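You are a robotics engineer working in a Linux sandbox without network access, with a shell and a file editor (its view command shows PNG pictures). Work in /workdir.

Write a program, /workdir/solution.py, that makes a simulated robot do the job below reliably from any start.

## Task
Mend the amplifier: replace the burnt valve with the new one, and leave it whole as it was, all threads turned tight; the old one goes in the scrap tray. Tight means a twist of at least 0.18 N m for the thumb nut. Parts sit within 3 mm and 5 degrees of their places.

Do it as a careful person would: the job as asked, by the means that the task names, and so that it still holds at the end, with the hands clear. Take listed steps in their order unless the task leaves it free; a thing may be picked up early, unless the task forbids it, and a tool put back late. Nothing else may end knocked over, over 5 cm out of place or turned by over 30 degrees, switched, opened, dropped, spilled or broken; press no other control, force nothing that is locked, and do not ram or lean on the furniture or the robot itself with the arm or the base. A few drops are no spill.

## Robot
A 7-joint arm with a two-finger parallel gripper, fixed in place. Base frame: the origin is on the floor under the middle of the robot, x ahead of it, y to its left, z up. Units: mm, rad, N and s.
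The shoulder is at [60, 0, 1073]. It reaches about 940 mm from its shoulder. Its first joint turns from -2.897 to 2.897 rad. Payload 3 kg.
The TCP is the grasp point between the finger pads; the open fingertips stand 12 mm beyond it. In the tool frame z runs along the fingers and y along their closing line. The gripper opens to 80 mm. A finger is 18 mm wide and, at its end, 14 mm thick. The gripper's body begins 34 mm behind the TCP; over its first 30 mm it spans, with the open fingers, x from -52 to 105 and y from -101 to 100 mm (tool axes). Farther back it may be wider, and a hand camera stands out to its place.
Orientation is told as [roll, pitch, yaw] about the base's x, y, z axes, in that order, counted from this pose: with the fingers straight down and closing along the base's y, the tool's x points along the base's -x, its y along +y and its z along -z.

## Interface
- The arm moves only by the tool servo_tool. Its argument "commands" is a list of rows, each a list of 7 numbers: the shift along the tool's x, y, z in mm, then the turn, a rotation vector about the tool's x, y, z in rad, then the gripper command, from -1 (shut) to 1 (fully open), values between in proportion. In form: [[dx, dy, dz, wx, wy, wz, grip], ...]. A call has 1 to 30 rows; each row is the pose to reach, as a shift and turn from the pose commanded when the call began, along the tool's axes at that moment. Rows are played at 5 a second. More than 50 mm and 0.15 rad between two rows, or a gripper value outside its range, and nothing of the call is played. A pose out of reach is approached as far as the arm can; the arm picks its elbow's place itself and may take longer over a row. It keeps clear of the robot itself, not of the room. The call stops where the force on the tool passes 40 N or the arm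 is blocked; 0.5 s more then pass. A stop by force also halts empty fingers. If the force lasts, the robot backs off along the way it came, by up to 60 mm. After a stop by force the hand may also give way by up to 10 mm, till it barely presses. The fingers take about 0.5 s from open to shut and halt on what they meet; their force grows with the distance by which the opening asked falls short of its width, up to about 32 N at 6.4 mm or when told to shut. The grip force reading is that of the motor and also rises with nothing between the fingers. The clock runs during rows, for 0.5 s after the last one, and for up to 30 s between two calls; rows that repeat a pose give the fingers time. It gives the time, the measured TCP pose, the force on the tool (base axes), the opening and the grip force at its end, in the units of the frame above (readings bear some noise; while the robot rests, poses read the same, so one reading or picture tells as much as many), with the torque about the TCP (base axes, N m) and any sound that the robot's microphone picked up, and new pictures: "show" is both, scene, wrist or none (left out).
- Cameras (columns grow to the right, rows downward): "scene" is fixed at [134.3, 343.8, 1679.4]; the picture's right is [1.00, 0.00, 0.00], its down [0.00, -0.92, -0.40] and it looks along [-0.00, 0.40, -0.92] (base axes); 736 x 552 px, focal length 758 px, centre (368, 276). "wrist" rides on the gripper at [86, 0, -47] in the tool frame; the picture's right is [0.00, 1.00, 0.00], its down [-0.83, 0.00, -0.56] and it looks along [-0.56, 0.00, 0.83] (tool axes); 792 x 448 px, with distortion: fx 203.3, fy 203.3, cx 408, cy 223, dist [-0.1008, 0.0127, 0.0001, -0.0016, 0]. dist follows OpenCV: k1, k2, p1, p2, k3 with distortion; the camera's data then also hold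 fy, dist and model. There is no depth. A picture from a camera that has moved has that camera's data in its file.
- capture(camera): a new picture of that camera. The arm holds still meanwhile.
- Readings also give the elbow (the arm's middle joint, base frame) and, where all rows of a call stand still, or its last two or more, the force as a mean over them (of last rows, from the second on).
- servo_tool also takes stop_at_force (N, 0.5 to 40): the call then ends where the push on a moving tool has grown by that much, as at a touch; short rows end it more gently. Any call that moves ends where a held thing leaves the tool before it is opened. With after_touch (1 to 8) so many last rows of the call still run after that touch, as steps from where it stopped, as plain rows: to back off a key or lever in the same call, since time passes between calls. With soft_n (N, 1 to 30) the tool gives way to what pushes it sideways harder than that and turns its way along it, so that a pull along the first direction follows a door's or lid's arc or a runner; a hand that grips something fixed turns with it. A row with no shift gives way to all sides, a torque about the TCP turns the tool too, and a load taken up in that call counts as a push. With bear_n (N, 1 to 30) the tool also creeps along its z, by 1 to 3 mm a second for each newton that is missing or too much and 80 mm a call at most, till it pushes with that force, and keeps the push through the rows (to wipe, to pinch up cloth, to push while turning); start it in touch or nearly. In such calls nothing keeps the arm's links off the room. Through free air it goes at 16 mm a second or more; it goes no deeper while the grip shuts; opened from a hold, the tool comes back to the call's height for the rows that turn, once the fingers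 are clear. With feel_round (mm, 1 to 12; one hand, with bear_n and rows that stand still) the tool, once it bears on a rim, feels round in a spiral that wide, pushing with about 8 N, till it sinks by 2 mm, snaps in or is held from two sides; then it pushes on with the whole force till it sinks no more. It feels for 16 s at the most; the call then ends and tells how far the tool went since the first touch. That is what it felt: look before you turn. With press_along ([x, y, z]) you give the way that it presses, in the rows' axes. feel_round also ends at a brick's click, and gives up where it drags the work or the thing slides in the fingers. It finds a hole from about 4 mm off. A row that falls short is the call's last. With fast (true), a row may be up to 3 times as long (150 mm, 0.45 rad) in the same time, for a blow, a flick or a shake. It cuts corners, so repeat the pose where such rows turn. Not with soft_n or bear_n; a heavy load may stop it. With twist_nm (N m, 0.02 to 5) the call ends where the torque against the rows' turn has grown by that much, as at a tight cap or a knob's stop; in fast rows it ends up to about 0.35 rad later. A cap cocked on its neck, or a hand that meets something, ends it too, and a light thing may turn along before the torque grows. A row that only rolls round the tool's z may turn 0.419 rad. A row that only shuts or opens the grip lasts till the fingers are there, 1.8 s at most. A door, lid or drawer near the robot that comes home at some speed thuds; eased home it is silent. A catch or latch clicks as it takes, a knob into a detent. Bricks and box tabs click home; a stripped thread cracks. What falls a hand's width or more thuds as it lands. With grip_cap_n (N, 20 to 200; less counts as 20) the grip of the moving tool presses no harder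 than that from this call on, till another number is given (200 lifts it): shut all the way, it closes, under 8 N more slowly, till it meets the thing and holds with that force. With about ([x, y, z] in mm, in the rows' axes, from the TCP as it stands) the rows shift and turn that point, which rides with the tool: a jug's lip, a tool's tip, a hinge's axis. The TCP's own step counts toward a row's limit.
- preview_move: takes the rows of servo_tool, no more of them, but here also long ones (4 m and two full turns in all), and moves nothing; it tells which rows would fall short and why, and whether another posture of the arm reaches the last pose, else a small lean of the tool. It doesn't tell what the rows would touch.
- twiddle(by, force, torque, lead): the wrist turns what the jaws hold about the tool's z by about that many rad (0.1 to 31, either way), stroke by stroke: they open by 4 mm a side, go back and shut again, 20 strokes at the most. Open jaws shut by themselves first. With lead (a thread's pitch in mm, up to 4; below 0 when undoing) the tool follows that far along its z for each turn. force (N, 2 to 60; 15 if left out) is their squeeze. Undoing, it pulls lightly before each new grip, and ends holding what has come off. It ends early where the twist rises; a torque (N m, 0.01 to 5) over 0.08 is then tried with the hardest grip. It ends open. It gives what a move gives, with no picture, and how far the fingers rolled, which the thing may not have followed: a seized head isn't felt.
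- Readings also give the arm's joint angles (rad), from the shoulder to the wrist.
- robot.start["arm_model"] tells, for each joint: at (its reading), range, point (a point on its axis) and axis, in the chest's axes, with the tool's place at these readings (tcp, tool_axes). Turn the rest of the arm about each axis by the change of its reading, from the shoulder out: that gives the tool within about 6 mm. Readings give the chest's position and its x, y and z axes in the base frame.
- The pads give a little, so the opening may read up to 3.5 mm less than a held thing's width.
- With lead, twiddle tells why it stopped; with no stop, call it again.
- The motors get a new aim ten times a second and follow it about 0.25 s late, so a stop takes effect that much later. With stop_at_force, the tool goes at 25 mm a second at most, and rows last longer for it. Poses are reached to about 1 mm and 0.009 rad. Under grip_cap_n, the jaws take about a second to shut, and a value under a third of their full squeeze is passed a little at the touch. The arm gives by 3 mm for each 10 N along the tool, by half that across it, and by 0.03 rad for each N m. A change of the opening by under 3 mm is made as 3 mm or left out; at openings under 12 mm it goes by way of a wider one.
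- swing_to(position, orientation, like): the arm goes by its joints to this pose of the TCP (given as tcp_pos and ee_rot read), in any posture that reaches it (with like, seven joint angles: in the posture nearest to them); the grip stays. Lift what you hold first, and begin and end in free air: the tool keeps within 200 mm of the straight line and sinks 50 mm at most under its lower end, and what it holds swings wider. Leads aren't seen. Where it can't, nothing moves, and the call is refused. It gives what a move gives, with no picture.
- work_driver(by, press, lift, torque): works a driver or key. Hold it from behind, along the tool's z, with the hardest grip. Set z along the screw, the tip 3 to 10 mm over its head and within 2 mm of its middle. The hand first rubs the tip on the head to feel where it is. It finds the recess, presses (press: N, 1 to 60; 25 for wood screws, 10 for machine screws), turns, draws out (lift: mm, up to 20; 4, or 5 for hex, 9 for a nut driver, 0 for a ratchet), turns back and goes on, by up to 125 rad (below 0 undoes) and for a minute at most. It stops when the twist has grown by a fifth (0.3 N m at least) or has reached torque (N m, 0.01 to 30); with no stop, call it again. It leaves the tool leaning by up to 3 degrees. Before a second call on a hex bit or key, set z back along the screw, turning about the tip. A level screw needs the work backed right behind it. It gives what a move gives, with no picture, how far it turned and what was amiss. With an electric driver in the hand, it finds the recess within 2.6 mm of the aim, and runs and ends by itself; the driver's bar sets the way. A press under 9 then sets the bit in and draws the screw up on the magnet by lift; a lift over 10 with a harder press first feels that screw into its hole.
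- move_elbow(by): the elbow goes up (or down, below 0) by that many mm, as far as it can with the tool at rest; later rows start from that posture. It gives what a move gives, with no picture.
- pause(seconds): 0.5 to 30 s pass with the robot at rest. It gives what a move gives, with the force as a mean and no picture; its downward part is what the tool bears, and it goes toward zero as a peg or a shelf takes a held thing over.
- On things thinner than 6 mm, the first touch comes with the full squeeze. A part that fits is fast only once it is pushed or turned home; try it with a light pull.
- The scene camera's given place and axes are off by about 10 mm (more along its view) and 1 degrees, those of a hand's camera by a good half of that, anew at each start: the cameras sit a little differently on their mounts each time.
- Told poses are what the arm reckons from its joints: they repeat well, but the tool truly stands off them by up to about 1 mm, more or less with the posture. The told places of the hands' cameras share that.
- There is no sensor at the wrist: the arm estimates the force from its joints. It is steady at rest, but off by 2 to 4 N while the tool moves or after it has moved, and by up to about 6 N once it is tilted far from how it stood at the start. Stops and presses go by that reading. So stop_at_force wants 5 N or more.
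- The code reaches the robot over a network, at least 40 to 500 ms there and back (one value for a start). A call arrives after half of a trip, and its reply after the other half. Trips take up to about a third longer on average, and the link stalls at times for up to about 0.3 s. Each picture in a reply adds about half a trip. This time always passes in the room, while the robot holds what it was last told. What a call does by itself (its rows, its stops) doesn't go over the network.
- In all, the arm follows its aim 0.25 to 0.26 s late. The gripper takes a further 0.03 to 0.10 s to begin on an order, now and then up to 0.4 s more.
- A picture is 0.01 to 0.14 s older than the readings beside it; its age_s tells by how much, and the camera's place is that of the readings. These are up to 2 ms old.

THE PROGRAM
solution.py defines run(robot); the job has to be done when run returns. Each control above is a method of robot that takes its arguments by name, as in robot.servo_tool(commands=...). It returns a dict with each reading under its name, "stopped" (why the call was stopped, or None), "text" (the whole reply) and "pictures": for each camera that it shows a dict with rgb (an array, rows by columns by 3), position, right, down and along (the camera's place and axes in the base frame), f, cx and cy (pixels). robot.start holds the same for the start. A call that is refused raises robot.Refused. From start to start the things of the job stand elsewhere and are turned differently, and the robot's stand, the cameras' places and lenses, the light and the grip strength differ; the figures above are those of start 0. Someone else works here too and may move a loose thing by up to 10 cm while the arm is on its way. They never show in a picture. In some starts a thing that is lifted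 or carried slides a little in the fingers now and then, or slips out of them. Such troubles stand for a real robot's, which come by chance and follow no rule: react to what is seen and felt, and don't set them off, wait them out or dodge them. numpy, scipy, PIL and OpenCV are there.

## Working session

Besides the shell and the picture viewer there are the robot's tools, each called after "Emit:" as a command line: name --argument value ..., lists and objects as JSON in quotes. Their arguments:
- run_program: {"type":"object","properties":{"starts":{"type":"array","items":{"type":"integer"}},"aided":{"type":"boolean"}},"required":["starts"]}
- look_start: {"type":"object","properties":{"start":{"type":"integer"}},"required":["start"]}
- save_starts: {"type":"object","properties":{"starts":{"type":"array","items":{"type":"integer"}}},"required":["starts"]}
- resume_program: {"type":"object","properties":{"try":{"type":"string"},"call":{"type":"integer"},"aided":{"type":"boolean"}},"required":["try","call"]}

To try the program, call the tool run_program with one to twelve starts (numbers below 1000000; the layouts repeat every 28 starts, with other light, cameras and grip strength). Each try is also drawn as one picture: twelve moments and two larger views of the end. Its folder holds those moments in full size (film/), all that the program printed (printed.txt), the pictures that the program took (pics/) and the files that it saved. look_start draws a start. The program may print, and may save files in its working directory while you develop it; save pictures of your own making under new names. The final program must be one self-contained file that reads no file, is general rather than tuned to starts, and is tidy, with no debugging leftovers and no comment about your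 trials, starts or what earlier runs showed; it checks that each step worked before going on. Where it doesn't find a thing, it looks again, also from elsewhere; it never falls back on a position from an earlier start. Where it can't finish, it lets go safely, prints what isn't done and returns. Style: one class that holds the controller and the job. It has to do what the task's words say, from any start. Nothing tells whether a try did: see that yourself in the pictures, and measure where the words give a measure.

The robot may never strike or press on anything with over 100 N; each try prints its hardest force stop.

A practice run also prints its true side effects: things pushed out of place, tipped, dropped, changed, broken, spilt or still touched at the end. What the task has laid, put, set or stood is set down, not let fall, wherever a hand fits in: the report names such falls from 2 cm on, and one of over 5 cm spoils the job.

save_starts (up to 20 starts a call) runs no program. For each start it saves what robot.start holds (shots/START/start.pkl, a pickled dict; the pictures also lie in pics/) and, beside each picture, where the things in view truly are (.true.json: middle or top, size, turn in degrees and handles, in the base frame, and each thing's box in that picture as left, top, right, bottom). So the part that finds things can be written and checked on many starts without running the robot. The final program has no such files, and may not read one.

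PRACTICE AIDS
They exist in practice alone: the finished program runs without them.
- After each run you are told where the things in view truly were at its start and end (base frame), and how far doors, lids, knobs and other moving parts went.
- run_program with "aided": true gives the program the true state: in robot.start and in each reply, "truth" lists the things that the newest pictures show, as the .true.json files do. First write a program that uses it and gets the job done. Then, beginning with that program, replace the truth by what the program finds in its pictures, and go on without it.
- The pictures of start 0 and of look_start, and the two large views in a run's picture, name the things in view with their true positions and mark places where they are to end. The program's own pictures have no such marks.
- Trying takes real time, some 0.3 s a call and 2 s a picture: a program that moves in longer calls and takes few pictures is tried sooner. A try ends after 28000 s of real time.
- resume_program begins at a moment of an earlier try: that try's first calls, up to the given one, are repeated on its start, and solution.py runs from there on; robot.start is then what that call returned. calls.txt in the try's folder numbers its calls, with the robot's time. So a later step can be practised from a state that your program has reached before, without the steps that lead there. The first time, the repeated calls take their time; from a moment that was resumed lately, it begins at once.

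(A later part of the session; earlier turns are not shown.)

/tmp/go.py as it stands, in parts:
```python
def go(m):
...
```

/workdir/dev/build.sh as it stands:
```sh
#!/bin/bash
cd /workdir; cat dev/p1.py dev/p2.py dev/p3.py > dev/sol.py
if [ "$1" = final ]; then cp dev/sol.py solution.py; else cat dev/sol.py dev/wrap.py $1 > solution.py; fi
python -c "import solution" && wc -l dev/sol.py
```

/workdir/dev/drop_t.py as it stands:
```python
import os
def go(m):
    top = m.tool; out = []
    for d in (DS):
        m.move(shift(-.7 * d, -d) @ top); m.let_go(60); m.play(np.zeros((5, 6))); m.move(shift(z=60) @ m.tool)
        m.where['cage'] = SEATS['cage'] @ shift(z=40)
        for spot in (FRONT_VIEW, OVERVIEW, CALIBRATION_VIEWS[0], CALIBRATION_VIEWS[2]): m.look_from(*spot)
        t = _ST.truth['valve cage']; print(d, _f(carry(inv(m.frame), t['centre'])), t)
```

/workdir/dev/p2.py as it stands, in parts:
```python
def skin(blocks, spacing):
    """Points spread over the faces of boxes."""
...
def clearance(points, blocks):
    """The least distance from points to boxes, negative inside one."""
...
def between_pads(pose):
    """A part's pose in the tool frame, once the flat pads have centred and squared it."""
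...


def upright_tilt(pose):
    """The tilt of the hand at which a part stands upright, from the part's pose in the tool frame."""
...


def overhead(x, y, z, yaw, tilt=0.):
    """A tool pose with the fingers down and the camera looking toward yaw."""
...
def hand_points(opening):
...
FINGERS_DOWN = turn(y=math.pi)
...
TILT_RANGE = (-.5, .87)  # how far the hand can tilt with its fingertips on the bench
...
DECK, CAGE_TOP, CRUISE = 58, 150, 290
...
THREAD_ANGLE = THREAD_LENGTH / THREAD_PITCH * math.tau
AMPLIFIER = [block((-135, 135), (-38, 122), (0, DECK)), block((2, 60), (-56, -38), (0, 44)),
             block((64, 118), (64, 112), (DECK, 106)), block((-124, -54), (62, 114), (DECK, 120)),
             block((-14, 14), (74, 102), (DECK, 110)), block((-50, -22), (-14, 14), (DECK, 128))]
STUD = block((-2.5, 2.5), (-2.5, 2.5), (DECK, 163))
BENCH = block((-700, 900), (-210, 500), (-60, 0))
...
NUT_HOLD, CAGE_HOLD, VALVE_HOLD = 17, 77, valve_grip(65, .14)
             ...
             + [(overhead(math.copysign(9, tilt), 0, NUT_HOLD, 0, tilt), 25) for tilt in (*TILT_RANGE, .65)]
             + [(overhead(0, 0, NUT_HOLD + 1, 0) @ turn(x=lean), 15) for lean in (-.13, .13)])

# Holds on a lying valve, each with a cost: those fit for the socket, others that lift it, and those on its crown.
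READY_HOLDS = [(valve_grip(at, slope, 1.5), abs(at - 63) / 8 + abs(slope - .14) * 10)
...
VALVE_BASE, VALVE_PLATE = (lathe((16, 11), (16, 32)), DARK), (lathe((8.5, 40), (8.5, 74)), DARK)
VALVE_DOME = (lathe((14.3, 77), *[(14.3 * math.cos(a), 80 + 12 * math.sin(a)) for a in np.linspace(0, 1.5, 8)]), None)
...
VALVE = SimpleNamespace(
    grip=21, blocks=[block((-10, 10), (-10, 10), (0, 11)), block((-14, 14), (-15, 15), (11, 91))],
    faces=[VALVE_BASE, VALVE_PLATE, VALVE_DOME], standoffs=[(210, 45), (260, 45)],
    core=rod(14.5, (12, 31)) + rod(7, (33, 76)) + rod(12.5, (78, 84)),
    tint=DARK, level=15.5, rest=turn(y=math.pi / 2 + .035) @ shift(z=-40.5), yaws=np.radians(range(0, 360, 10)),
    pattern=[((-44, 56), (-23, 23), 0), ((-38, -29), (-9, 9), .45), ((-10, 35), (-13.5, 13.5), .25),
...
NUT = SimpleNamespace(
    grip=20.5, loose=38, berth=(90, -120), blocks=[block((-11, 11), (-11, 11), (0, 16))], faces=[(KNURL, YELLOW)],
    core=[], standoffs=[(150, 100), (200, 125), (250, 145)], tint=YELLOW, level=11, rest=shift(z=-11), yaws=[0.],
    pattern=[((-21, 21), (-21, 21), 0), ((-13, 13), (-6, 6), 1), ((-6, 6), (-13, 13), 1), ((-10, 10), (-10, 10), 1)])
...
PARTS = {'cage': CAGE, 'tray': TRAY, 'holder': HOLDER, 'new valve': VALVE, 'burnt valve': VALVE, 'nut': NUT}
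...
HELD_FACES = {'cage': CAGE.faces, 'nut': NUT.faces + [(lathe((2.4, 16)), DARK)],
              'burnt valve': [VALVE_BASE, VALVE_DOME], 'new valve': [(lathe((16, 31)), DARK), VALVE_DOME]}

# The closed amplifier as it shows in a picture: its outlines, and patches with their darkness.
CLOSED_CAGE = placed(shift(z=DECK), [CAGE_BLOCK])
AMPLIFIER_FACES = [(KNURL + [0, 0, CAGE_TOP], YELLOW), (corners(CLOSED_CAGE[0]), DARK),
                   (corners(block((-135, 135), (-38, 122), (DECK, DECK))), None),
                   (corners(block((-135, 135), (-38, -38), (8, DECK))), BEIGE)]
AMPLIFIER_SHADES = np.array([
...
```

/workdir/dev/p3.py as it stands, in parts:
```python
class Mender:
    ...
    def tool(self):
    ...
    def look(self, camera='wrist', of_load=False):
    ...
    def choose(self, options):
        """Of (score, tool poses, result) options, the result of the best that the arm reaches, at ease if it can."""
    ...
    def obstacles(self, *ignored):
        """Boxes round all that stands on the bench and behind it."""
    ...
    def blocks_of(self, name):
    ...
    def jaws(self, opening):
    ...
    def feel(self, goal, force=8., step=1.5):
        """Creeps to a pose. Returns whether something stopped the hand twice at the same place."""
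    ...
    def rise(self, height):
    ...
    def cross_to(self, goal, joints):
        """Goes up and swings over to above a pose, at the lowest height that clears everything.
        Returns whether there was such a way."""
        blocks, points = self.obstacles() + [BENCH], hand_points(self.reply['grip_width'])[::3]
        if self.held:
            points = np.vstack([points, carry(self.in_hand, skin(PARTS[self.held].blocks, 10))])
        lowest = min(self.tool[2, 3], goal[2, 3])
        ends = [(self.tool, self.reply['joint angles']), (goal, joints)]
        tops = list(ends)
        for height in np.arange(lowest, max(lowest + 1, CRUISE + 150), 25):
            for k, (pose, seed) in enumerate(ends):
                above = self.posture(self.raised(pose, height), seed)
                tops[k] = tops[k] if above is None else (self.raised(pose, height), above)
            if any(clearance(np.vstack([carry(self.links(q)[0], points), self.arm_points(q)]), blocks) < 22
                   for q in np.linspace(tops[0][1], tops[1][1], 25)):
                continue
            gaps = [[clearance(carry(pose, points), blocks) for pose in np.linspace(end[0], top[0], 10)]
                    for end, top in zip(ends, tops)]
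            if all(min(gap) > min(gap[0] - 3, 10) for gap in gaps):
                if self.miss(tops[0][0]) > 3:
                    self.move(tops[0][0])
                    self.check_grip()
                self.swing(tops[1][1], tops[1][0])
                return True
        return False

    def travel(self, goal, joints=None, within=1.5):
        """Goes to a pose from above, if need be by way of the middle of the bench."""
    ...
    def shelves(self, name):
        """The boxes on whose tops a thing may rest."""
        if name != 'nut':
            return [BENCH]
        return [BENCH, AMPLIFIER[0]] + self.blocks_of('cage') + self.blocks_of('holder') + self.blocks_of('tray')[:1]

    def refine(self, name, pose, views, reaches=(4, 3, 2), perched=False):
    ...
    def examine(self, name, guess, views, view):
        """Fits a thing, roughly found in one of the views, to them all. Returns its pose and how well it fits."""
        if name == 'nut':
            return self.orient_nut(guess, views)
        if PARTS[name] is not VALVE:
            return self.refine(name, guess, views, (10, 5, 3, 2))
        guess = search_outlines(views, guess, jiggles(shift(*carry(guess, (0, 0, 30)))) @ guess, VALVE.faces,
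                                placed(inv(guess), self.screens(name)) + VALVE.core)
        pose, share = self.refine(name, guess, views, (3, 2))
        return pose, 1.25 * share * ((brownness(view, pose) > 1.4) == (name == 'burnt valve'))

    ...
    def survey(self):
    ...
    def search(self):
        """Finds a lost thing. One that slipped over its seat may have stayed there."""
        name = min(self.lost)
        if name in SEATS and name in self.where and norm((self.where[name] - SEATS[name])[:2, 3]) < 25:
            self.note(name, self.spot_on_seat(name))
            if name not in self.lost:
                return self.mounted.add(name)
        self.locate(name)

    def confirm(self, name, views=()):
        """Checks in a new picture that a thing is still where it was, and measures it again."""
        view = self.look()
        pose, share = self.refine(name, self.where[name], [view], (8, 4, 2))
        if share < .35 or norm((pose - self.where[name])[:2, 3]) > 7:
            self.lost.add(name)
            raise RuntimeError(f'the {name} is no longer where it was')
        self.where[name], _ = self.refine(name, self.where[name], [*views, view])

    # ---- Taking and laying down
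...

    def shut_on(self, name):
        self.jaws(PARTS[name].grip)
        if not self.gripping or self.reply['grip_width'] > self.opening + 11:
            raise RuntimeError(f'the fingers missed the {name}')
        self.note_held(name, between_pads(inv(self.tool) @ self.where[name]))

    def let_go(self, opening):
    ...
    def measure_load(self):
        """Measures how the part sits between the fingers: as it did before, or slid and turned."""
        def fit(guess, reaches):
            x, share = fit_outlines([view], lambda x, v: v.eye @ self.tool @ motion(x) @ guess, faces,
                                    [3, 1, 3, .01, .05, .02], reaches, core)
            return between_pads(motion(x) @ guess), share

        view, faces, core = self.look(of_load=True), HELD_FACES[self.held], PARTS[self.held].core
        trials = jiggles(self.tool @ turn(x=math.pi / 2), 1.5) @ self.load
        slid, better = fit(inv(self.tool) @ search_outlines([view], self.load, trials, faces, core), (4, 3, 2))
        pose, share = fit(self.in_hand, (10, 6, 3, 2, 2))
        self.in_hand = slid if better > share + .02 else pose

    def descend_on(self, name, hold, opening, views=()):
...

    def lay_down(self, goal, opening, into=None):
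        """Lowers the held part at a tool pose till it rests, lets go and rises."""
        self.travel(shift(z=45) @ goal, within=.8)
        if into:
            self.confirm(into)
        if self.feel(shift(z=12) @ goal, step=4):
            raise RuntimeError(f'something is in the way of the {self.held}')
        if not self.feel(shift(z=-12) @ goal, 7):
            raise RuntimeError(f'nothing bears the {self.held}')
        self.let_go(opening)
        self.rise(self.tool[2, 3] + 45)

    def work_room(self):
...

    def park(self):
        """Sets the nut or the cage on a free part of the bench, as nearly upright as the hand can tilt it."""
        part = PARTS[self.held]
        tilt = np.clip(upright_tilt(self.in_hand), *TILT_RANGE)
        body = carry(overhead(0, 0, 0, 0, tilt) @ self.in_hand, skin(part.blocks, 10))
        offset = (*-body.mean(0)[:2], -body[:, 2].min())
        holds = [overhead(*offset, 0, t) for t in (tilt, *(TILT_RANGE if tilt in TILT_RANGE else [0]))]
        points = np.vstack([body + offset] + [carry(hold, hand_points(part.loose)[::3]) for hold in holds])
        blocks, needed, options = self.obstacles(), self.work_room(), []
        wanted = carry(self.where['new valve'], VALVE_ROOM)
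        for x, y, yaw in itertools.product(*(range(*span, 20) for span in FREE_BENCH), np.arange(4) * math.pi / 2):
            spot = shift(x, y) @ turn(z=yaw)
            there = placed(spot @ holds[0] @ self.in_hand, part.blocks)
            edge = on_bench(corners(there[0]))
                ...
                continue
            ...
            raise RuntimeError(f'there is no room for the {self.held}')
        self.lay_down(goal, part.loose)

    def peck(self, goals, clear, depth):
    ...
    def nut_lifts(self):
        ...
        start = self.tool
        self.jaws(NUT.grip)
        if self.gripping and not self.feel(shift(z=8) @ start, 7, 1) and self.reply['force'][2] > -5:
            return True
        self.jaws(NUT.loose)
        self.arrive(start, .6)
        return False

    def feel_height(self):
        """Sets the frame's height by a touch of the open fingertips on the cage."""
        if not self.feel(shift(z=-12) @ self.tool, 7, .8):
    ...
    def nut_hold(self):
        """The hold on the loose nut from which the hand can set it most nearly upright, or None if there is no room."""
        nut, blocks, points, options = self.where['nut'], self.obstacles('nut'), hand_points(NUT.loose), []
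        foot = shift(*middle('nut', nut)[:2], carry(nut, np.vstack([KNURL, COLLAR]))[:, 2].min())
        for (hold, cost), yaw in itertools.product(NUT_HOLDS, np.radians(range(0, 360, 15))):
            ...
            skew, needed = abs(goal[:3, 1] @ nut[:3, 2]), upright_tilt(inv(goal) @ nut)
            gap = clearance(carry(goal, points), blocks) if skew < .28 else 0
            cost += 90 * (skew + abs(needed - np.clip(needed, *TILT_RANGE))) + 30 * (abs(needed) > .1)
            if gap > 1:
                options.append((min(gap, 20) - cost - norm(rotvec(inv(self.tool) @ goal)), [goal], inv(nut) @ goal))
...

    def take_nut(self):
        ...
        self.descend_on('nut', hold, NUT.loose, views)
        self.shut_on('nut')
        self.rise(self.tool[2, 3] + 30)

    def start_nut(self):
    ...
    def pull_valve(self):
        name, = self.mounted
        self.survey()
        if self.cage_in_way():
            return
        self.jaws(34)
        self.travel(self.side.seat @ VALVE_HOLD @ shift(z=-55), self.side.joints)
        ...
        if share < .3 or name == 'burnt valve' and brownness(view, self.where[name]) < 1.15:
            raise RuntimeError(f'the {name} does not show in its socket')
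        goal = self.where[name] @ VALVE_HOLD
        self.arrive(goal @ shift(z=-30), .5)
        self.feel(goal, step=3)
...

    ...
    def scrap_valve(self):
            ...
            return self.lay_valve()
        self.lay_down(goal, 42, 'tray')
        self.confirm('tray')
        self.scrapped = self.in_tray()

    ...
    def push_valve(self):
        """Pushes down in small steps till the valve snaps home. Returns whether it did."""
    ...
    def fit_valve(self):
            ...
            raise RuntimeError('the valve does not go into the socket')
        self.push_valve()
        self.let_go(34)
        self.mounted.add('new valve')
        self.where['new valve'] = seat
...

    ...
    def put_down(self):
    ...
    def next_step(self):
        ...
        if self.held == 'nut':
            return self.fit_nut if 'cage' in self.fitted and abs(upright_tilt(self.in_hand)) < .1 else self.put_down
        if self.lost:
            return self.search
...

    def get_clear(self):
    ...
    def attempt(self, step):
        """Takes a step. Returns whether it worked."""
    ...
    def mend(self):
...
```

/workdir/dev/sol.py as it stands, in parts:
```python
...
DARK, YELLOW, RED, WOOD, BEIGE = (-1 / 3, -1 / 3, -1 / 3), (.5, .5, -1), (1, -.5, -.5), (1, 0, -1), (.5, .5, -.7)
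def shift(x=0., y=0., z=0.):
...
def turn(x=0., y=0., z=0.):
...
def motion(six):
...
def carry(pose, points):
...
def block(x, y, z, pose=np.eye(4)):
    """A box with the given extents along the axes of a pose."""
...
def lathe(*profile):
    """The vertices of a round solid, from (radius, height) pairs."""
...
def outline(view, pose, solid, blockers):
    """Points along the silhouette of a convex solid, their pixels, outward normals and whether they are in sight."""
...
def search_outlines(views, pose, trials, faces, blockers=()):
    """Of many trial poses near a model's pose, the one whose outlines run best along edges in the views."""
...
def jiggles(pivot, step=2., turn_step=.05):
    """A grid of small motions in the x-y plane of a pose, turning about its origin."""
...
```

View /workdir/v/a.png

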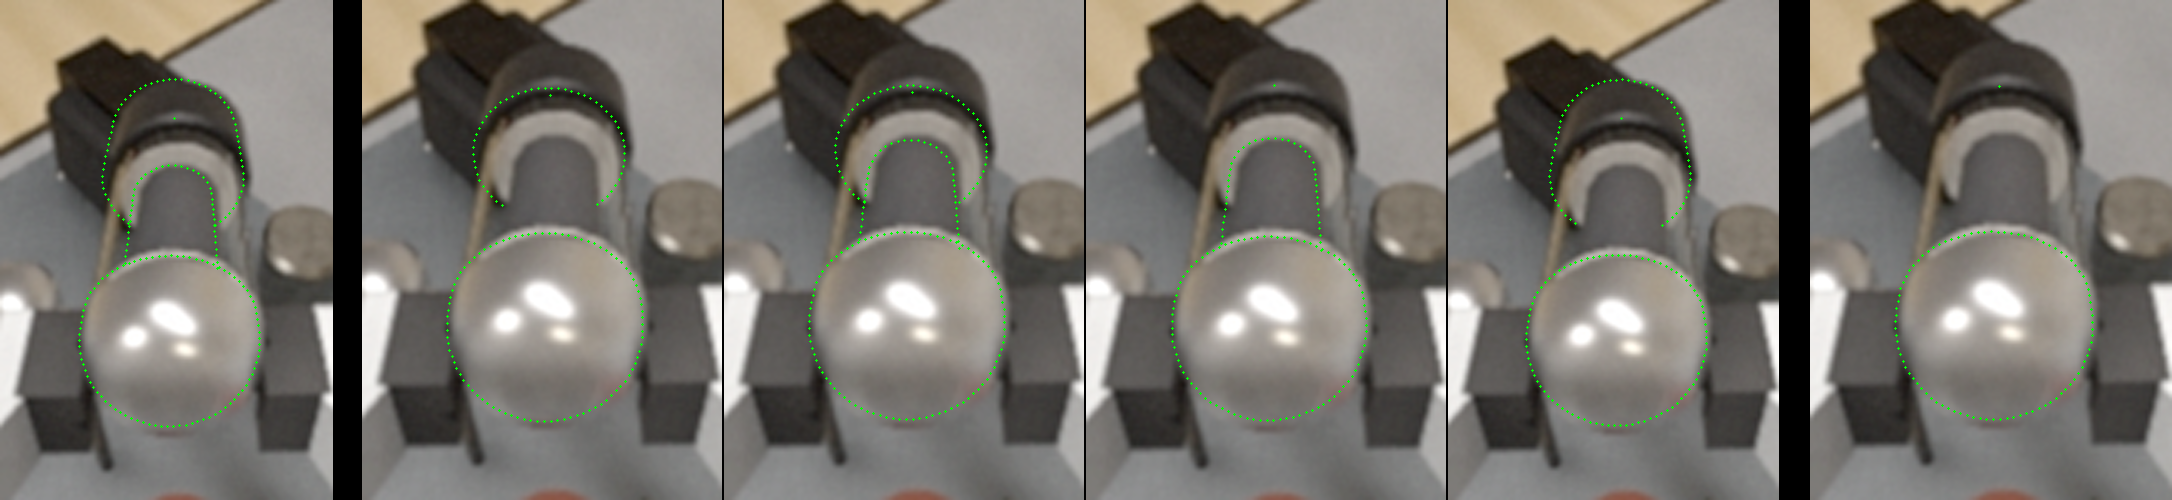

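```bash
cd /workdir && grep -h "push_valve" runs/0[3-6]*/printed.txt | awk '{print $3,$4,$6,$7,$8}' | sort | awk '{print}' | awk 'NR<=14 || NR%5==0'; cat dev/drop.sh; cat dev/dryall.sh; ls dev
```

```text
False [36.9,-0.7,137.4] [1.4, -3.1, -1.5]
False [39.4,-3.6,105.8] [0.2, 1.4, 0.0]
True [33.7,2.6,113.3] [-3.2, -1.4, 14.8]
True [33.9,2.3,112.0] [-1.8, -4.5, 17.7]
True [34.2,-0.4,109.3] [2.2, 6.6, 12.6]
True [34.8,1.8,113.0] [2.5, 2.5, 10.8]
True [35.0,1.9,117.3] [1.6, -3.0, 9.0]
True [35.3,1.2,112.0] [-1.0, -3.0, 11.6]
True [35.4,-1.2,110.5] [-0.6, -6.3, 12.6]
True [35.5,0.9,114.9] [-2.0, 0.6, 15.3]
True [35.7,-0.3,112.5] [-0.8, -1.1, 11.9]
True [35.8,-1.6,112.6] [-0.4, -1.1, 12.0]
True [35.8,0.3,110.0] [-1.0, 1.1, 15.8]
True [35.8,0.9,118.0] [0.2, 2.8, 12.3]
True [35.9,-0.6,109.0] [-1.1, 1.5, 10.2]
True [36.2,-0.2,109.7] [2.4, -1.4, 12.1]
True [36.7,-0.5,111.4] [-2.9, 0.5, 10.5]
True [37.2,-0.6,109.5] [-1.4, -0.7, 11.3]
True [37.4,-1.4,109.4] [2.3, -5.8, 8.2]
True [38.8,-0.6,109.1] [-0.9, 4.7, 12.8]
sed "s/(DS)/[$1]/" dev/drop_t.py > /tmp/go.py; python dev/resume.py 043_start66 72 /tmp/go.py > /dev/null
export OMP_NUM_THREADS=1 OPENBLAS_NUM_THREADS=1; cd /workdir; (python dev/dry.py $1 $(seq 0 13) > /tmp/d1 2>&1 &  python dev/dry.py $1 $(seq 14 27) > /tmp/d2 2>&1; wait); cat /tmp/d1 /tmp/d2 | cut -c1-220
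ba.py
base.py
build.sh
c1.py
cam.py
cover.py
d0.npy
drop.sh
drop_t.py
dry.py
dryall.sh
ds.pkl
e1.py
e10.py
e11.py
e2.py
e3.py
e4.py
e5.py
e6.py
e7.py
e8.py
e9.py
geo.py
h.py
held.pkl
held.py
ikstudy.py
k.py
meas_test.py
meas_test2.py
meas_test3.py
mont.py
old
p1.py
p2.py
p3.py
plotdry.py
recal_test.py
recal_test2.py
recal_test3.py
resume.py
runs.pkl
snap.py
sol.py
t1.py
t2.py
t3.py
t4.py
t5.py
t6.py
t7.py
t8.py
t9.py
t_held.py
vcand.py
vdata.py
veval.py
veval2.py
vplace.py
vrep.py
vsnap.py
wrap.py
```

```bash
cd /workdir && cp dev/p2.py dev/old/p2_065.py && cp dev/p3.py dev/old/p3_065.py && cat > /tmp/e.py <<'E'
def sub(f,a,b):
    s=open(f).read(); assert s.count(a)==1,(a,s.count(a)); open(f,'w').write(s.replace(a,b))
P2,P3='dev/p2.py','dev/p3.py'
sub(P2,'''              'burnt valve': [VALVE_BASE, VALVE_DOME], 'new valve': [(lathe((16, 31)), DARK), VALVE_DOME]}
''','''              'burnt valve': [VALVE_BASE, VALVE_DOME], 'new valve': [(lathe((16, 31)), DARK), VALVE_DOME]}

# Ways in which a part may have slid between the fingers, in the tool frame.
VALVE_SLIDES = [turn(y=swing) @ shift(x, 0, z) for swing in (0, .45, .9, 1.35) for x in (0, -14) for z in (0, 12)]
SLIDES = {'cage': [shift(z=z) for z in (0, 12, 24)], 'nut': [shift()],
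          'burnt valve': VALVE_SLIDES, 'new valve': VALVE_SLIDES}
''')
sub(P3,'''            return between_pads(motion(x) @ guess), share

        view, faces, core = self.look(of_load=True), HELD_FACES[self.held], PARTS[self.held].core
        trials = jiggles(self.tool @ turn(x=math.pi / 2), 1.5) @ self.load
        slid, better = fit(inv(self.tool) @ search_outlines([view], self.load, trials, faces, core), (4, 3, 2))
        pose, share = fit(self.in_hand, (10, 6, 3, 2, 2))
        self.in_hand = slid if better > share + .02 else pose
''','''            pose = between_pads(motion(x) @ guess)
            length = sum(outline(view, view.eye @ self.tool @ pose, solid, core)[3].sum() for solid, _ in faces)
            return pose, (share - .5) * length

        view, faces, core = self.look(of_load=True), HELD_FACES[self.held], PARTS[self.held].core
        steps, fits = jiggles(self.tool @ turn(x=math.pi / 2), 1.5), []
        for slide in SLIDES[self.held]:
            guess = self.tool @ slide @ self.in_hand
            fits.append(fit(inv(self.tool) @ search_outlines([view], guess, steps @ guess, faces, core), (4, 3, 2)))
        slid, better = max(fits, key=lambda found: found[1])
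        pose, evidence = fit(self.in_hand, (10, 6, 3, 2, 2))
        self.in_hand = slid if better > evidence + 3 else pose
''')
sub(P3,'''    def lay_down(self, goal, opening, into=None):
        """Lowers the held part at a tool pose till it rests, lets go and rises."""
        self.travel(shift(z=45) @ goal, within=.8)
        if into:
            self.confirm(into)
        if self.feel(shift(z=12) @ goal, step=4):
            raise RuntimeError(f'something is in the way of the {self.held}')
        if not self.feel(shift(z=-12) @ goal, 7):
            raise RuntimeError(f'nothing bears the {self.held}')
        self.let_go(opening)
        self.rise(self.tool[2, 3] + 45)
''','''    def lay_down(self, goal, opening, slack=26):
        """From above a tool pose, lowers the held part till it rests, lets go and rises.
        A part that has slid in the fingers touches early, by the slack at most."""
        name = self.held
        if not (self.feel(shift(z=12) @ goal, step=4) or self.feel(shift(z=-12) @ goal, 7)):
            raise RuntimeError(f'nothing bears the {name}')
        early = self.tool[2, 3] - goal[2, 3]
        if early > slack:
            raise RuntimeError(f'something is in the way of the {name}')
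        self.let_go(opening)
        self.where[name] = shift(z=-early) @ self.where[name]
        self.rise(self.tool[2, 3] + 45)
''')
sub(P3,'''    def park(self):
        """Sets the nut or the cage on a free part of the bench, as nearly upright as the hand can tilt it."""
        part = PARTS[self.held]
''','''    def park(self):
        """Sets the nut or the cage on a free part of the bench, as nearly upright as the hand can tilt it.
        A nut that is held by its faces needs room for the hand at right angles, too."""
        part = PARTS[self.held]
''')
sub(P3,'''        points = np.vstack([body + offset] + [carry(hold, hand_points(part.loose)[::3]) for hold in holds])
''','''        if self.reply['grip_width'] < part.grip:
            holds += [overhead(*offset, yaw, TILT_RANGE[1]) for yaw in (-math.pi / 2, math.pi / 2)]
        points = np.vstack([body + offset] + [carry(hold, hand_points(part.loose)[::3]) for hold in holds])
''')
sub(P3,'''        self.lay_down(goal, part.loose)
''','''        self.travel(shift(z=45) @ goal, within=.8)
        self.lay_down(goal, part.loose, 12 if part is NUT else 26)
''')
sub(P3,'''        self.lay_down(goal, 42, 'tray')
        self.confirm('tray')
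''','''        self.travel(shift(z=45) @ goal, within=.8)
        self.confirm('tray')
        self.lay_down(goal, 42, 12)
        self.confirm('tray')
''')
E
python /tmp/e.py; grep -n "def lay_valve" -A22 dev/p3.py
```

```text
921:    def lay_valve(self):
922-        """Lays the held valve on a free part of the bench."""
923-        blocks, valve, options = self.obstacles(), skin(VALVE.blocks, 10), []
924-        holds = [inv(self.in_hand), VALVE_HOLD]
925-        hands = np.vstack([carry(hold, hand_points(44)[::3]) for hold in holds])
926-        for x, y, yaw in itertools.product(*(range(*span, 15) for span in FREE_BENCH), np.radians(range(0, 360, 45))):
927-            pose = lying(x, y, 0, yaw)
928-            edge = on_bench(carry(pose, valve))
929-            if edge > 10 and clearance(carry(pose, valve), blocks) > 22:
930-                gap = min(clearance(carry(pose, hands), blocks), 12)
931-                cost = norm((pose - self.load)[:3, 3]) / 30 + norm(rotvec(inv(self.load) @ pose)) - min(edge, 50) / 5
932-                if gap > 4:
933-                    options.append((gap - cost, [pose @ hold for hold in holds], pose @ holds[0]))
934-        goal = self.choose(options)
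935-        if goal is None:
936-            raise RuntimeError(f'there is no room for the {self.held}')
937-        self.rise(self.tool[2, 3] + 20)
938-        self.lay_down(goal, 44)
939-
940-    def slide_valve(self):
941-        """Slides the held valve over the bench to where the fingers can get round it."""
942-        blocks, options = self.obstacles(), []
943-        valve = carry(self.load, skin(VALVE.blocks, 6))
```

```bash
cd /workdir && cat > /tmp/e.py <<'E'
def sub(f,a,b):
    s=open(f).read(); assert s.count(a)==1,(a,s.count(a)); open(f,'w').write(s.replace(a,b))
P2,P3='dev/p2.py','dev/p3.py'
sub(P3,'''        """Lays the held valve on a free part of the bench."""
        blocks, valve, options = self.obstacles(), skin(VALVE.blocks, 10), []
        holds = [inv(self.in_hand), VALVE_HOLD]
''','''        """Lays the held valve on a free part of the bench. If it has swung in the fingers, its foot touches first,
        and the hand comes down in an arc round the foot, so that the bench levels it."""
        blocks, valve, options = self.obstacles(), skin(VALVE.blocks, 10), []
        across, _, along = self.in_hand[:3, 2]
        swing = max(0, math.atan2(-along, abs(across)) - .45)
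        level = inv(turn(y=-math.copysign(swing, across)) @ self.in_hand)
        arc = [shift(*(turn(y=-angle) @ level - level)[:3, 3]) @ level for angle in (1.1, .8, .5, .2) if swing]
        holds = arc[:1] + [level, VALVE_HOLD]
''')
sub(P3,'''                    options.append((gap - cost, [pose @ hold for hold in holds], pose @ holds[0]))
        goal = self.choose(options)
        if goal is None:
            raise RuntimeError(f'there is no room for the {self.held}')
        self.rise(self.tool[2, 3] + 20)
        self.lay_down(goal, 44)
''','''                    options.append((gap - cost, [pose @ hold for hold in holds], pose))
        pose = self.choose(options)
        if pose is None:
            raise RuntimeError(f'there is no room for the {self.held}')
        self.rise(self.tool[2, 3] + 20)
        self.travel(shift(z=45) @ pose @ holds[0], within=.8)
        for hold in arc:
            self.feel(pose @ hold, 15, 3)
        self.in_hand = inv(level)
        self.lay_down(pose @ level, 44)
''')
sub(P3,'''        self.push_valve()
        self.let_go(34)
''','''        if not self.push_valve() and self.reply['force'][2] < 6:
            raise RuntimeError('the valve does not meet the socket')
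        self.let_go(34)
''')
sub(P3,'''< 1.15:
            raise RuntimeError(f'the {name} does not show in its socket')
''','''< 1.15:
            self.lost.add(name)
            raise RuntimeError(f'the {name} does not show in its socket')
''')
sub(P3,'''    def shut_on(self, name):
        self.jaws(PARTS[name].grip)
        if not self.gripping or self.reply['grip_width'] > self.opening + 11:
''','''    def shut_on(self, name, opening=None):
        self.jaws(opening or PARTS[name].grip)
        if not self.gripping or self.reply['grip_width'] > self.opening + 11:
            self.lost.add(name)
''')
sub(P3,'''        name = min(self.lost)
''','''        name = min(self.lost)
        if name != 'nut':
            self.mounted.discard(name)
''')
sub(P3,'''        if name != 'nut':
            return [BENCH]
        return [BENCH, AMPLIFIER[0]] + self.blocks_of('cage') + self.blocks_of('holder') + self.blocks_of('tray')[:1]
''','''        if name == 'nut':
            return [BENCH, CHASSIS] + self.blocks_of('cage') + self.blocks_of('holder') + self.blocks_of('tray')[:1]
        near = PARTS[name] is VALVE and name in self.where and clearance(self.where[name][None, :3, 3], [CHASSIS]) < 40
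        return [BENCH, CHASSIS] if near else [BENCH]
''')
sub(P2,'''AMPLIFIER = [block((-135, 135), (-38, 122), (0, DECK)), block((2, 60), (-56, -38), (0, 44)),
             block((64, 118), (64, 112), (DECK, 106)), block((-124, -54), (62, 114), (DECK, 120)),
             block((-14, 14), (74, 102), (DECK, 110)), block((-50, -22), (-14, 14), (DECK, 128))]
''','''CHASSIS = block((-135, 135), (-38, 122), (0, DECK))
AMPLIFIER = [CHASSIS, block((2, 60), (-56, -38), (0, 44)),
             block((64, 118), (64, 112), (DECK, 106)), block((-124, -54), (62, 114), (DECK, 120)),
             block((-14, 14), (74, 102), (DECK, 110)), block((-50, -22), (-14, 14), (DECK, 128))]
''')
sub(P3,'''        """The hold on the loose nut from which the hand can set it most nearly upright, or None if there is no room."""
''','''        """The hold on the loose nut from which the hand can set it most nearly upright, or None if there is no room.
        A hold across its faces comes last: it only serves to move the nut elsewhere."""
''')
sub(P3,'''            gap = clearance(carry(goal, points), blocks) if skew < .28 else 0
            cost += 90 * (skew + abs(needed - np.clip(needed, *TILT_RANGE))) + 30 * (abs(needed) > .1)
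''','''            effort = 90 * (skew + abs(needed - np.clip(needed, *TILT_RANGE))) + 30 * (abs(needed) > .1)
            cost += effort if skew < MOST_SKEW else 400 - 50 * skew
            gap = clearance(carry(goal, points), blocks)
''')
sub(P3,'''        self.shut_on('nut')
        self.rise(self.tool[2, 3] + 30)
''','''        self.jaws(NUT.grip)
        crosswise = abs(hold[2, 1]) > MOST_SKEW or not self.gripping
        if crosswise:
            self.where['nut'] = self.tool @ FINGERS_DOWN @ shift(z=-NUT_HOLD)
        self.shut_on('nut', NUT.grip if self.gripping else 12)
        self.rise(self.tool[2, 3] + 30)
        if crosswise:
            self.park()
''')
sub(P2,'''             + [(overhead(0, 0, NUT_HOLD + 1, 0) @ turn(x=lean), 15) for lean in (-.13, .13)])
''','''             + [(overhead(0, 0, NUT_HOLD + 1, 0) @ turn(x=lean), 15) for lean in (-.13, .13)])
MOST_SKEW = .28  # how far the nut's axis may lean toward a finger for the pads to square it
''')
sub(P3,'''            return self.fit_nut if 'cage' in self.fitted and abs(upright_tilt(self.in_hand)) < .1 else self.put_down
''','''            square = abs(upright_tilt(self.in_hand)) < .1 and self.opening == NUT.grip
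            return self.fit_nut if square and 'cage' in self.fitted else self.put_down
''')
sub(P3,'''        self.survey()
        if self.held and self.held != 'burnt valve':
            self.put_down()
''','''        if self.held:
            self.measure_load()
            if self.held != 'burnt valve' and not self.attempt(self.put_down):
                self.get_clear()
        self.survey()
''')
E
python /tmp/e.py; dev/build.sh; cat > /tmp/go.py <<'E'
def go(m):
    m.mend()
E
python dev/resume.py 065_start80 267 /tmp/go.py; cat dev/drop_t.py
```

```text
1574 dev/sol.py
1574 dev/sol.py
[0, 23, 54, 65, 79, 87, 108, 121, 135, 143, 156, 177, 193, 212, 234, 236, 240, 260, 261, 263, 267, 274, 276, 280, 287, 289, 293, 300, 302, 306, 313, 315, 319, 326, 328, 332, 339, 341, 345, 352, 354, 358, 365, 367, 371, 378, 380, 384, 391, 393, 397]
import os
def go(m):
    top = m.tool; out = []
    for d in (DS):
        m.move(shift(-.7 * d, -d) @ top); m.let_go(60); m.play(np.zeros((5, 6))); m.move(shift(z=60) @ m.tool)
        m.where['cage'] = SEATS['cage'] @ shift(z=40)
        for spot in (FRONT_VIEW, OVERVIEW, CALIBRATION_VIEWS[0], CALIBRATION_VIEWS[2]): m.look_from(*spot)
        t = _ST.truth['valve cage']; print(d, _f(carry(inv(m.frame), t['centre'])), t)
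```

Emit:
resume_program --try "065_start80" --call 267 --aided true

```text
start 80: the program ran to its end; ended at 1106 s after 150 calls; force stops 0; side effects: none; picture: runs/066_start80/film.png
truly, at the start (base frame, mm): valve cage middle [456.0, 510.0, 844.0], turned -90.0 degrees; rectifier middle [456.0, 546.0, 828.0], turned -90.0 degrees; new valve middle [288.0, 380.0, 755.0], turned 177.0 degrees; thumb nut middle [456.0, 510.0, 898.0], turned -90.0 degrees; burnt valve middle [456.0, 474.0, 833.0], turned -90.0 degrees; scrap top [503.0, 255.0, 744.0], turned -90.0 degrees; scrap tray middle [503.0, 255.0, 755.0], turned -90.0 degrees; valve holder middle [358.0, 290.0, 749.0], turned -90.0 degrees; machine head middle [329.0, 23.0, 764.0], turned -98.0 degrees; leaflet middle [720.0, 394.0, 873.0], turned -82.0 degrees
truly, at the end (base frame, mm): valve cage middle [456.0, 509.0, 844.0], turned -90.0 degrees; rectifier middle [456.0, 546.0, 828.0], turned -90.0 degrees; new valve middle [456.0, 474.0, 833.0], turned 167.0 degrees; thumb nut middle [456.0, 510.0, 898.0], turned -16.0 degrees; burnt valve middle [498.0, 243.0, 759.0], turned 179.0 degrees; scrap top [503.0, 255.0, 744.0], turned -90.0 degrees; amplifier chassis middle [490.0, 510.0, 821.0], turned -90.0 degrees; leaflet middle [720.0, 394.0, 873.0], turned -82.0 degrees; valve holder middle [358.0, 290.0, 749.0], turned -90.0 degrees; scrap tray middle [503.0, 255.0, 755.0], turned -90.0 degrees
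267 t712 > take_nut []
267 t712 > locate ['nut']
   274 spot nut [3.5,-110.7,12.5] err [0.5,-0.3,0.1] tilt 90 vs 90.0
   280 confirm nut share 0.80 err [0.9,-0.6,0.4] tilt 90 vs 90.0
   285 feel False at [-7.7,-112.1,17.1] goal [-7.1,-111.7,17.4] F [2.1, -0.3, -0.1]
292 t750 > park []
   297 feel False at [74.5,-175.0,28.3] goal [75.0,-175.2,28.7] F [0.8, 1.0, -0.2]
   299 feel True at [74.7,-174.9,14.6] goal [75.0,-175.2,4.7] F [1.5, -1.4, -0.6]
   300 let_go tool [74.7,-174.9,14.6]
301 t772 > take_nut []
301 t772 > locate ['nut']
   306 spot nut [83.6,-166.5,12.6] err [0.7,-0.2,0.2] tilt 90 vs 90.0
   311 confirm nut share 0.76 err [-0.1,0.0,0.0] tilt 90 vs 90.0
   315 feel False at [71.7,-166.1,17.6] goal [71.8,-166.0,17.0] F [2.4, 0.5, -1.1]
318 t805 > park []
   324 feel False at [-129.0,-154.8,26.3] goal [-129.7,-155.0,26.4] F [0.4, 0.2, 0.2]
   326 feel True at [-130.3,-155.0,14.4] goal [-129.7,-155.0,2.4] F [-1.0, -0.1, -1.1]
   327 let_go tool [-130.2,-155.1,14.4]
328 t832 > take_nut []
328 t832 > locate ['nut']
   333 spot nut [-127.2,-155.0,-0.1] err [-0.1,-0.3,0.5] tilt 0 vs 0.0
   336 confirm nut share 1.00 err [0.2,-0.4,0.3] tilt 0 vs 0.0
   339 feel False at [-127.1,-155.4,17.5] goal [-126.9,-155.1,16.7] F [0.7, 0.4, 0.1]
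342 t861 > fit_nut []
   346 measure_load nut share 0.62 moved [1.0,0.0,-1.1] [0.0,-0.7,0.0] w 25.5 err [0.6,-0.4,1.8] tilt 1 vs 0.9
   352 feel True at [-0.1,-0.1,172.2] goal [-1.1,0.4,166.4] F [0.5, -4.5, -0.6]
   353 twiddle [-0.2,-0.3,169.4] ('', 12.497) w 39.5
   357 twiddle [-0.8,0.2,166.3] ('', 12.497) w 40.0
   362 twiddle [0.1,-0.2,166.0] ('', 12.497) w 38.8
   ! 368 twiddle the twist at the wrist rose to the torque asked for [] [455.7, 510.8, 909.6] 38.8
   368 twiddle [-0.7,-0.2,169.0] ('the twist at the wrist rose to the torque asked for', 0.541) w 38.8
368 t1053 > tighten_nut []
   392 stroke mean 0.098 max 0.173
   415 stroke mean 0.336 max 0.460
END calls 417 time 1106.1
```

```bash
cd /workdir && python dev/resume.py 065_start82 174 /tmp/go.py
```

```text
1574 dev/sol.py
[0, 22, 62, 66, 68, 72, 85, 93, 115, 130, 145, 153, 169, 215, 216, 220, 238, 240, 246, 258, 260, 266, 279, 281, 289, 309, 311, 319, 329, 331, 337, 347, 349, 355, 365, 367, 373, 395, 397, 403, 421, 423, 429, 439, 441, 447]
```

Emit:
resume_program --try "065_start82" --call 174 --aided true

```text
start 82: the program ran to its end; ended at 1036 s after 187 calls; force stops 0; side effects: none; picture: runs/067_start82/film.png
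truly, at the start (base frame, mm): valve cage middle [648.0, -209.0, 844.0], turned -135.0 degrees; rectifier middle [673.0, -184.0, 828.0], turned -135.0 degrees; new valve middle [355.0, -361.0, 755.0], turned 68.0 degrees; thumb nut middle [648.0, -209.0, 898.0], turned -135.0 degrees; burnt valve middle [622.0, -235.0, 833.0], turned -135.0 degrees; scrap top [501.0, -423.0, 744.0], turned -135.0 degrees; valve holder middle [423.0, -296.0, 749.0], turned -135.0 degrees
truly, at the end (base frame, mm): valve cage middle [648.0, -210.0, 844.0], turned -135.0 degrees; rectifier middle [673.0, -184.0, 828.0], turned -135.0 degrees; new valve middle [622.0, -235.0, 833.0], turned 172.0 degrees; thumb nut middle [647.0, -209.0, 898.0], turned -163.0 degrees; burnt valve middle [511.0, -420.0, 759.0], turned -53.0 degrees; scrap top [501.0, -423.0, 744.0], turned -135.0 degrees; amplifier chassis middle [672.0, -234.0, 821.0], turned -135.0 degrees; valve holder middle [423.0, -296.0, 749.0], turned -135.0 degrees; scrap tray middle [501.0, -423.0, 755.0], turned -135.0 degrees; leaflet middle [778.0, -544.0, 873.0], turned -143.0 degrees
irm new valve share 0.51 err [-1.1,-0.2,0.6] tilt 92 vs 92.0
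   210 feel False at [333.0,-96.2,16.3] goal [333.0,-95.7,16.1] F [2.0, -1.3, -0.9]
   213 measure_load new valve share 0.89 moved [-0.7,0.0,-0.5] [0.0,-0.1,0.0] w 26.7 err [-0.7,0.4,0.8] tilt 92 vs 92.0
213 t696 > fit_valve []
   219 measure_load new valve share 0.91 moved [-6.6,0.0,0.7] [0.0,2.0,0.0] w 26.7 err [-0.3,-0.9,0.2] tilt 3 vs 1.8
   223 feel True at [37.3,-1.7,123.6] goal [37.4,-1.1,117.7] F [-0.1, -0.2, -0.5]
   ! 232 servo_tool None ['heard: snap'] [620.5, -234.5, 857.5] 26.7
   232 push_valve True [37.4,-1.4,117.1] F [-0.2, 1.7, 11.2]
   233 let_go tool [37.3,-1.5,117.0]
234 t725 > take_cage []
234 t725 > locate ['cage']
   241 spot cage [-85.5,-134.6,-0.6] err [-0.3,-0.4,-0.2] tilt 0 vs 0.0
   245 confirm cage share 0.99 err [-0.1,-0.7,0.1] tilt 0 vs 0.0
   250 feel False at [-84.9,-135.3,76.7] goal [-85.3,-134.9,76.7] F [0.7, -0.7, -0.1]
   252 measure_load cage share 0.95 moved [0.3,0.0,-0.4] [0.0,-0.3,0.0] w 54.0 err [-0.8,-0.4,0.4] tilt 0 vs 0.3
254 t751 > fit_cage []
   255 measure_load cage share 0.92 moved [0.2,0.0,-0.4] [0.0,-0.0,0.0] w 54.0 err [0.3,-0.3,0.8] tilt 0 vs 0.4
   260 measure_load cage share 0.89 moved [-0.6,0.0,-0.1] [0.0,0.2,0.0] w 54.0 err [-0.1,0.4,0.4] tilt 1 vs 0.8
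   262 feel False at [0.4,-0.4,153.7] goal [1.3,-0.1,154.0] F [1.1, -1.9, -3.1]
   268 feel True at [1.1,0.5,134.7] goal [1.3,-0.1,130.0] F [1.2, -1.6, 1.0]
   268 settle_cage True [1.1,0.5,134.7] goal [1.3,-0.1,134.0]
   269 let_go tool [1.0,0.4,134.7]
270 t776 > take_nut []
270 t776 > locate ['nut']
   275 spot nut [94.9,-135.0,-0.2] err [-0.2,0.2,0.2] tilt 0 vs 0.0
   278 confirm nut share 1.00 err [-0.3,0.2,-0.0] tilt 0 vs 0.0
   282 feel False at [95.2,-135.6,16.6] goal [94.8,-135.0,16.6] F [1.6, -1.6, -1.1]
286 t804 > fit_nut []
   290 measure_load nut share 0.63 moved [0.4,0.0,0.1] [0.0,-0.6,0.0] w 25.0 err [-0.5,0.4,0.3] tilt 0 vs 0.7
   296 feel True at [0.0,0.3,171.6] goal [-0.2,0.2,167.4] F [2.0, -2.2, 0.3]
   297 twiddle [0.4,-0.7,169.0] ('', 12.497) w 38.9
   302 twiddle [0.3,-0.6,165.7] ('', 12.497) w 39.1
   307 twiddle [0.2,-0.4,167.1] ('', 12.497) w 39.9
   ! 312 twiddle the twist at the wrist rose to the torque asked for [] [647.8, -208.9, 908.6] 39.9
   312 twiddle [-0.0,-0.2,168.2] ('the twist at the wrist rose to the torque asked for', 0.733) w 39.9
312 t992 > tighten_nut []
   335 stroke mean -0.078 max -0.040
   359 stroke mean 0.142 max 0.297
END calls 361 time 1035.6
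```

```bash
cd /workdir && head -32 runs/067_start82/printed.txt | cut -c1-200; python dev/resume.py 065_start82 215 /tmp/go.py
```

```text
174 t601 > fit_valve []
   MOVED new valve 0 [ 659. -234.  923.] -> 175 [ 659. -233.  972.] 143.0 72
   178 measure_load new valve share 0.54 moved [-2.4,0.0,18.0] [0.0,44.6,0.0] w 26.9 err [5.3,-5.7,-14.7] tilt 72 vs 44.6
Trouble: the valve has shifted too far in the fingers.
178 t604 > recover []
   180 measure_load new valve share 0.61 moved [0.0,0.0,-0.2] [0.0,-0.3,0.0] w 26.9 err [5.3,-6.3,-13.9] tilt 72 vs 44.3
180 t608 > lay_valve []
   184 feel False at [307.5,-67.1,89.7] goal [307.8,-67.8,89.9] F [1.4, -0.3, -1.1]
   185 feel False at [321.8,-82.7,78.1] goal [322.1,-82.1,77.7] F [1.2, -0.8, -1.6]
   186 feel False at [334.4,-93.1,62.3] goal [333.2,-93.2,60.1] F [-1.3, -1.3, 5.4]
   187 feel False at [340.5,-99.9,37.8] goal [340.2,-100.2,38.5] F [-0.4, -1.7, 2.4]
   188 feel False at [341.6,-101.3,34.9] goal [342.1,-102.1,35.0] F [0.9, -2.0, -0.2]
   191 feel True at [342.0,-102.6,23.7] goal [342.1,-102.1,11.0] F [0.9, -0.2, 0.0]
   192 let_go tool [342.0,-102.6,23.6]
193 t638 > survey []
   198 spot cage [-85.5,-135.1,-0.4] err [-0.3,-1.0,-0.0] tilt 0 vs 0.0
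   198 spot tray [255.7,47.2,0.1] err [0.4,0.3,0.5] tilt None vs 0.0
   198 spot holder [219.9,-98.3,-0.0] err [-0.4,-0.3,0.4] tilt 0 vs 0.0
   198 spot new valve [289.3,-50.7,16.9] err [-0.3,0.2,0.7] tilt 92 vs 92.0
   198 spot nut [89.1,-135.6,3.6] err [-1.2,-0.1,2.3] tilt 0 vs 37.2
198 t646 > take_valve []
198 t646 > locate ['new valve']
   202 spot new valve [289.5,-50.2,16.8] err [-0.6,0.3,0.6] tilt 92 vs 92.0
   202 spot cage [-87.9,-135.5,-0.4] err [-2.7,-1.4,-0.0] tilt 0 vs 0.0
   202 spot tray [255.0,47.4,0.4] err [-0.3,0.5,0.8] tilt None vs 0.0
   202 spot holder [219.2,-98.1,-0.3] err [-1.1,-0.1,0.1] tilt 0 vs 0.0
   202 spot new valve [290.6,-49.1,16.8] err [-1.9,-0.8,0.6] tilt 92 vs 92.0
   202 spot nut [88.7,-135.9,16.0] err [-6.4,-0.7,0.4] tilt 0 vs 180.0
   206 confirm new valve share 0.51 err [-1.1,-0.2,0.6] tilt 92 vs 92.0
   210 feel False at [333.0,-96.2,16.3] goal [333.0,-95.7,16.1] F [2.0, -1.3, -0.9]
   213 measure_load new valve share 0.89 moved [-0.7,0.0,-0.5] [0.0,-0.1,0.0] w 26.7 err [-0.7,0.4,0.8] tilt 92 vs 92.0
213 t696 > fit_valve []
1574 dev/sol.py
[0, 22, 62, 66, 68, 72, 85, 93, 115, 130, 145, 153, 169, 215, 216, 220, 238, 240, 246, 258, 260, 266, 279, 281, 289, 309, 311, 319, 329, 331, 337, 347, 349, 355, 365, 367, 373, 395, 397, 403, 421, 423, 429, 439, 441, 447]
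```

Emit:
resume_program --try "065_start82" --call 220 --aided true

```text
start 82: the program ran to its end; ended at 2142 s after 500 calls; force stops 0; side effects: none; picture: runs/068_start82/film.png
truly, at the start (base frame, mm): valve cage middle [648.0, -209.0, 844.0], turned -135.0 degrees; rectifier middle [673.0, -184.0, 828.0], turned -135.0 degrees; new valve middle [355.0, -361.0, 755.0], turned 68.0 degrees; thumb nut middle [648.0, -209.0, 898.0], turned -135.0 degrees; burnt valve middle [622.0, -235.0, 833.0], turned -135.0 degrees; scrap top [501.0, -423.0, 744.0], turned -135.0 degrees; valve holder middle [423.0, -296.0, 749.0], turned -135.0 degrees
truly, at the end (base frame, mm): valve cage middle [648.0, -209.0, 844.0], turned -135.0 degrees; rectifier middle [673.0, -184.0, 828.0], turned -135.0 degrees; new valve middle [622.0, -235.0, 833.0], turned -166.0 degrees; thumb nut middle [647.0, -209.0, 898.0], turned -166.0 degrees; burnt valve middle [511.0, -420.0, 759.0], turned -53.0 degrees; scrap top [501.0, -423.0, 744.0], turned -135.0 degrees; amplifier chassis middle [672.0, -234.0, 821.0], turned -135.0 degrees; valve holder middle [423.0, -296.0, 749.0], turned -135.0 degrees; scrap tray middle [501.0, -423.0, 755.0], turned -135.0 degrees; leaflet middle [778.0, -544.0, 873.0], turned -143.0 degrees
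 valve share 0.79 err [-0.4,-0.1,0.4] tilt 92 vs 92.0
   573 feel False at [-68.1,-127.0,15.6] goal [-67.7,-127.0,15.9] F [2.0, -0.6, -0.7]
   576 measure_load new valve share 0.89 moved [-0.3,0.0,-1.6] [0.0,-0.0,0.0] w 26.7 err [-0.0,0.3,1.0] tilt 92 vs 92.0
576 t1794 > fit_valve []
   582 measure_load new valve share 0.97 moved [2.1,0.0,0.2] [0.0,-0.4,0.0] w 26.7 err [0.2,-0.4,0.7] tilt 0 vs 0.5
   587 feel True at [37.0,-1.2,114.3] goal [37.3,-1.1,108.1] F [0.6, 0.1, 2.8]
   ! 595 servo_tool None ['heard: snap'] [620.8, -234.6, 849.0] 26.7
   595 push_valve True [37.3,-1.2,108.6] F [-2.2, 0.8, 11.5]
   596 let_go tool [37.2,-1.2,108.6]
597 t1825 > take_cage []
597 t1825 > locate ['cage']
   604 spot cage [374.9,-94.6,-0.7] err [-0.4,0.2,-0.3] tilt 0 vs 0.0
   608 confirm cage share 0.94 err [-0.6,0.4,-0.2] tilt 0 vs 0.0
   611 feel False at [374.5,-93.9,76.4] goal [374.6,-94.4,76.4] F [3.0, -1.3, -1.9]
   613 measure_load cage share 0.93 moved [0.1,0.0,-0.8] [0.0,-0.3,0.0] w 54.0 err [-0.8,0.4,0.6] tilt 0 vs 0.3
615 t1849 > fit_cage []
   616 measure_load cage share 0.94 moved [-0.2,0.0,0.3] [0.0,-0.1,0.0] w 54.0 err [-0.2,0.2,0.2] tilt 0 vs 0.3
   619 measure_load cage share 0.83 moved [0.2,0.0,-0.1] [0.0,0.1,0.0] w 54.0 err [-0.4,-0.6,0.6] tilt 1 vs 0.4
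   622 feel False at [0.3,-0.3,154.0] goal [-0.1,-0.1,154.3] F [1.0, -1.7, -1.0]
   628 feel True at [-0.2,0.0,134.4] goal [-0.1,-0.1,130.3] F [0.4, -2.6, -0.5]
   628 settle_cage True [-0.2,0.0,134.4] goal [-0.1,-0.1,134.3]
   629 let_go tool [-0.1,0.1,134.4]
630 t1873 > take_nut []
630 t1873 > locate ['nut']
   635 spot nut [94.9,-135.0,-0.2] err [-0.2,0.2,0.2] tilt 0 vs 0.0
   638 confirm nut share 1.00 err [-0.4,0.3,0.1] tilt 0 vs 0.0
   640 feel False at [94.3,-134.9,17.0] goal [94.7,-135.0,16.7] F [2.3, -1.3, 0.8]
643 t1897 > fit_nut []
   647 measure_load nut share 0.63 moved [-0.5,0.0,0.5] [0.0,-1.5,0.0] w 24.8 err [-0.6,0.9,0.4] tilt 0 vs 1.5
   653 feel True at [0.3,-0.3,172.1] goal [0.5,-0.6,167.7] F [2.4, -1.2, 0.7]
   654 twiddle [0.8,-0.8,170.4] ('', 12.497) w 38.9
   657 twiddle [0.6,-0.6,167.2] ('', 12.497) w 39.9
   662 twiddle [0.2,-0.4,166.9] ('', 12.497) w 38.9
   ! 665 twiddle the twist at the wrist rose to the torque asked for [] [647.2, -208.7, 909.4] 39.9
   665 twiddle [0.3,-0.7,169.0] ('the twist at the wrist rose to the torque asked for', 2.932) w 39.9
665 t2095 > tighten_nut []
   691 stroke mean -0.105 max -0.060
   713 stroke mean 0.122 max 0.333
END calls 715 time 2142.3
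```

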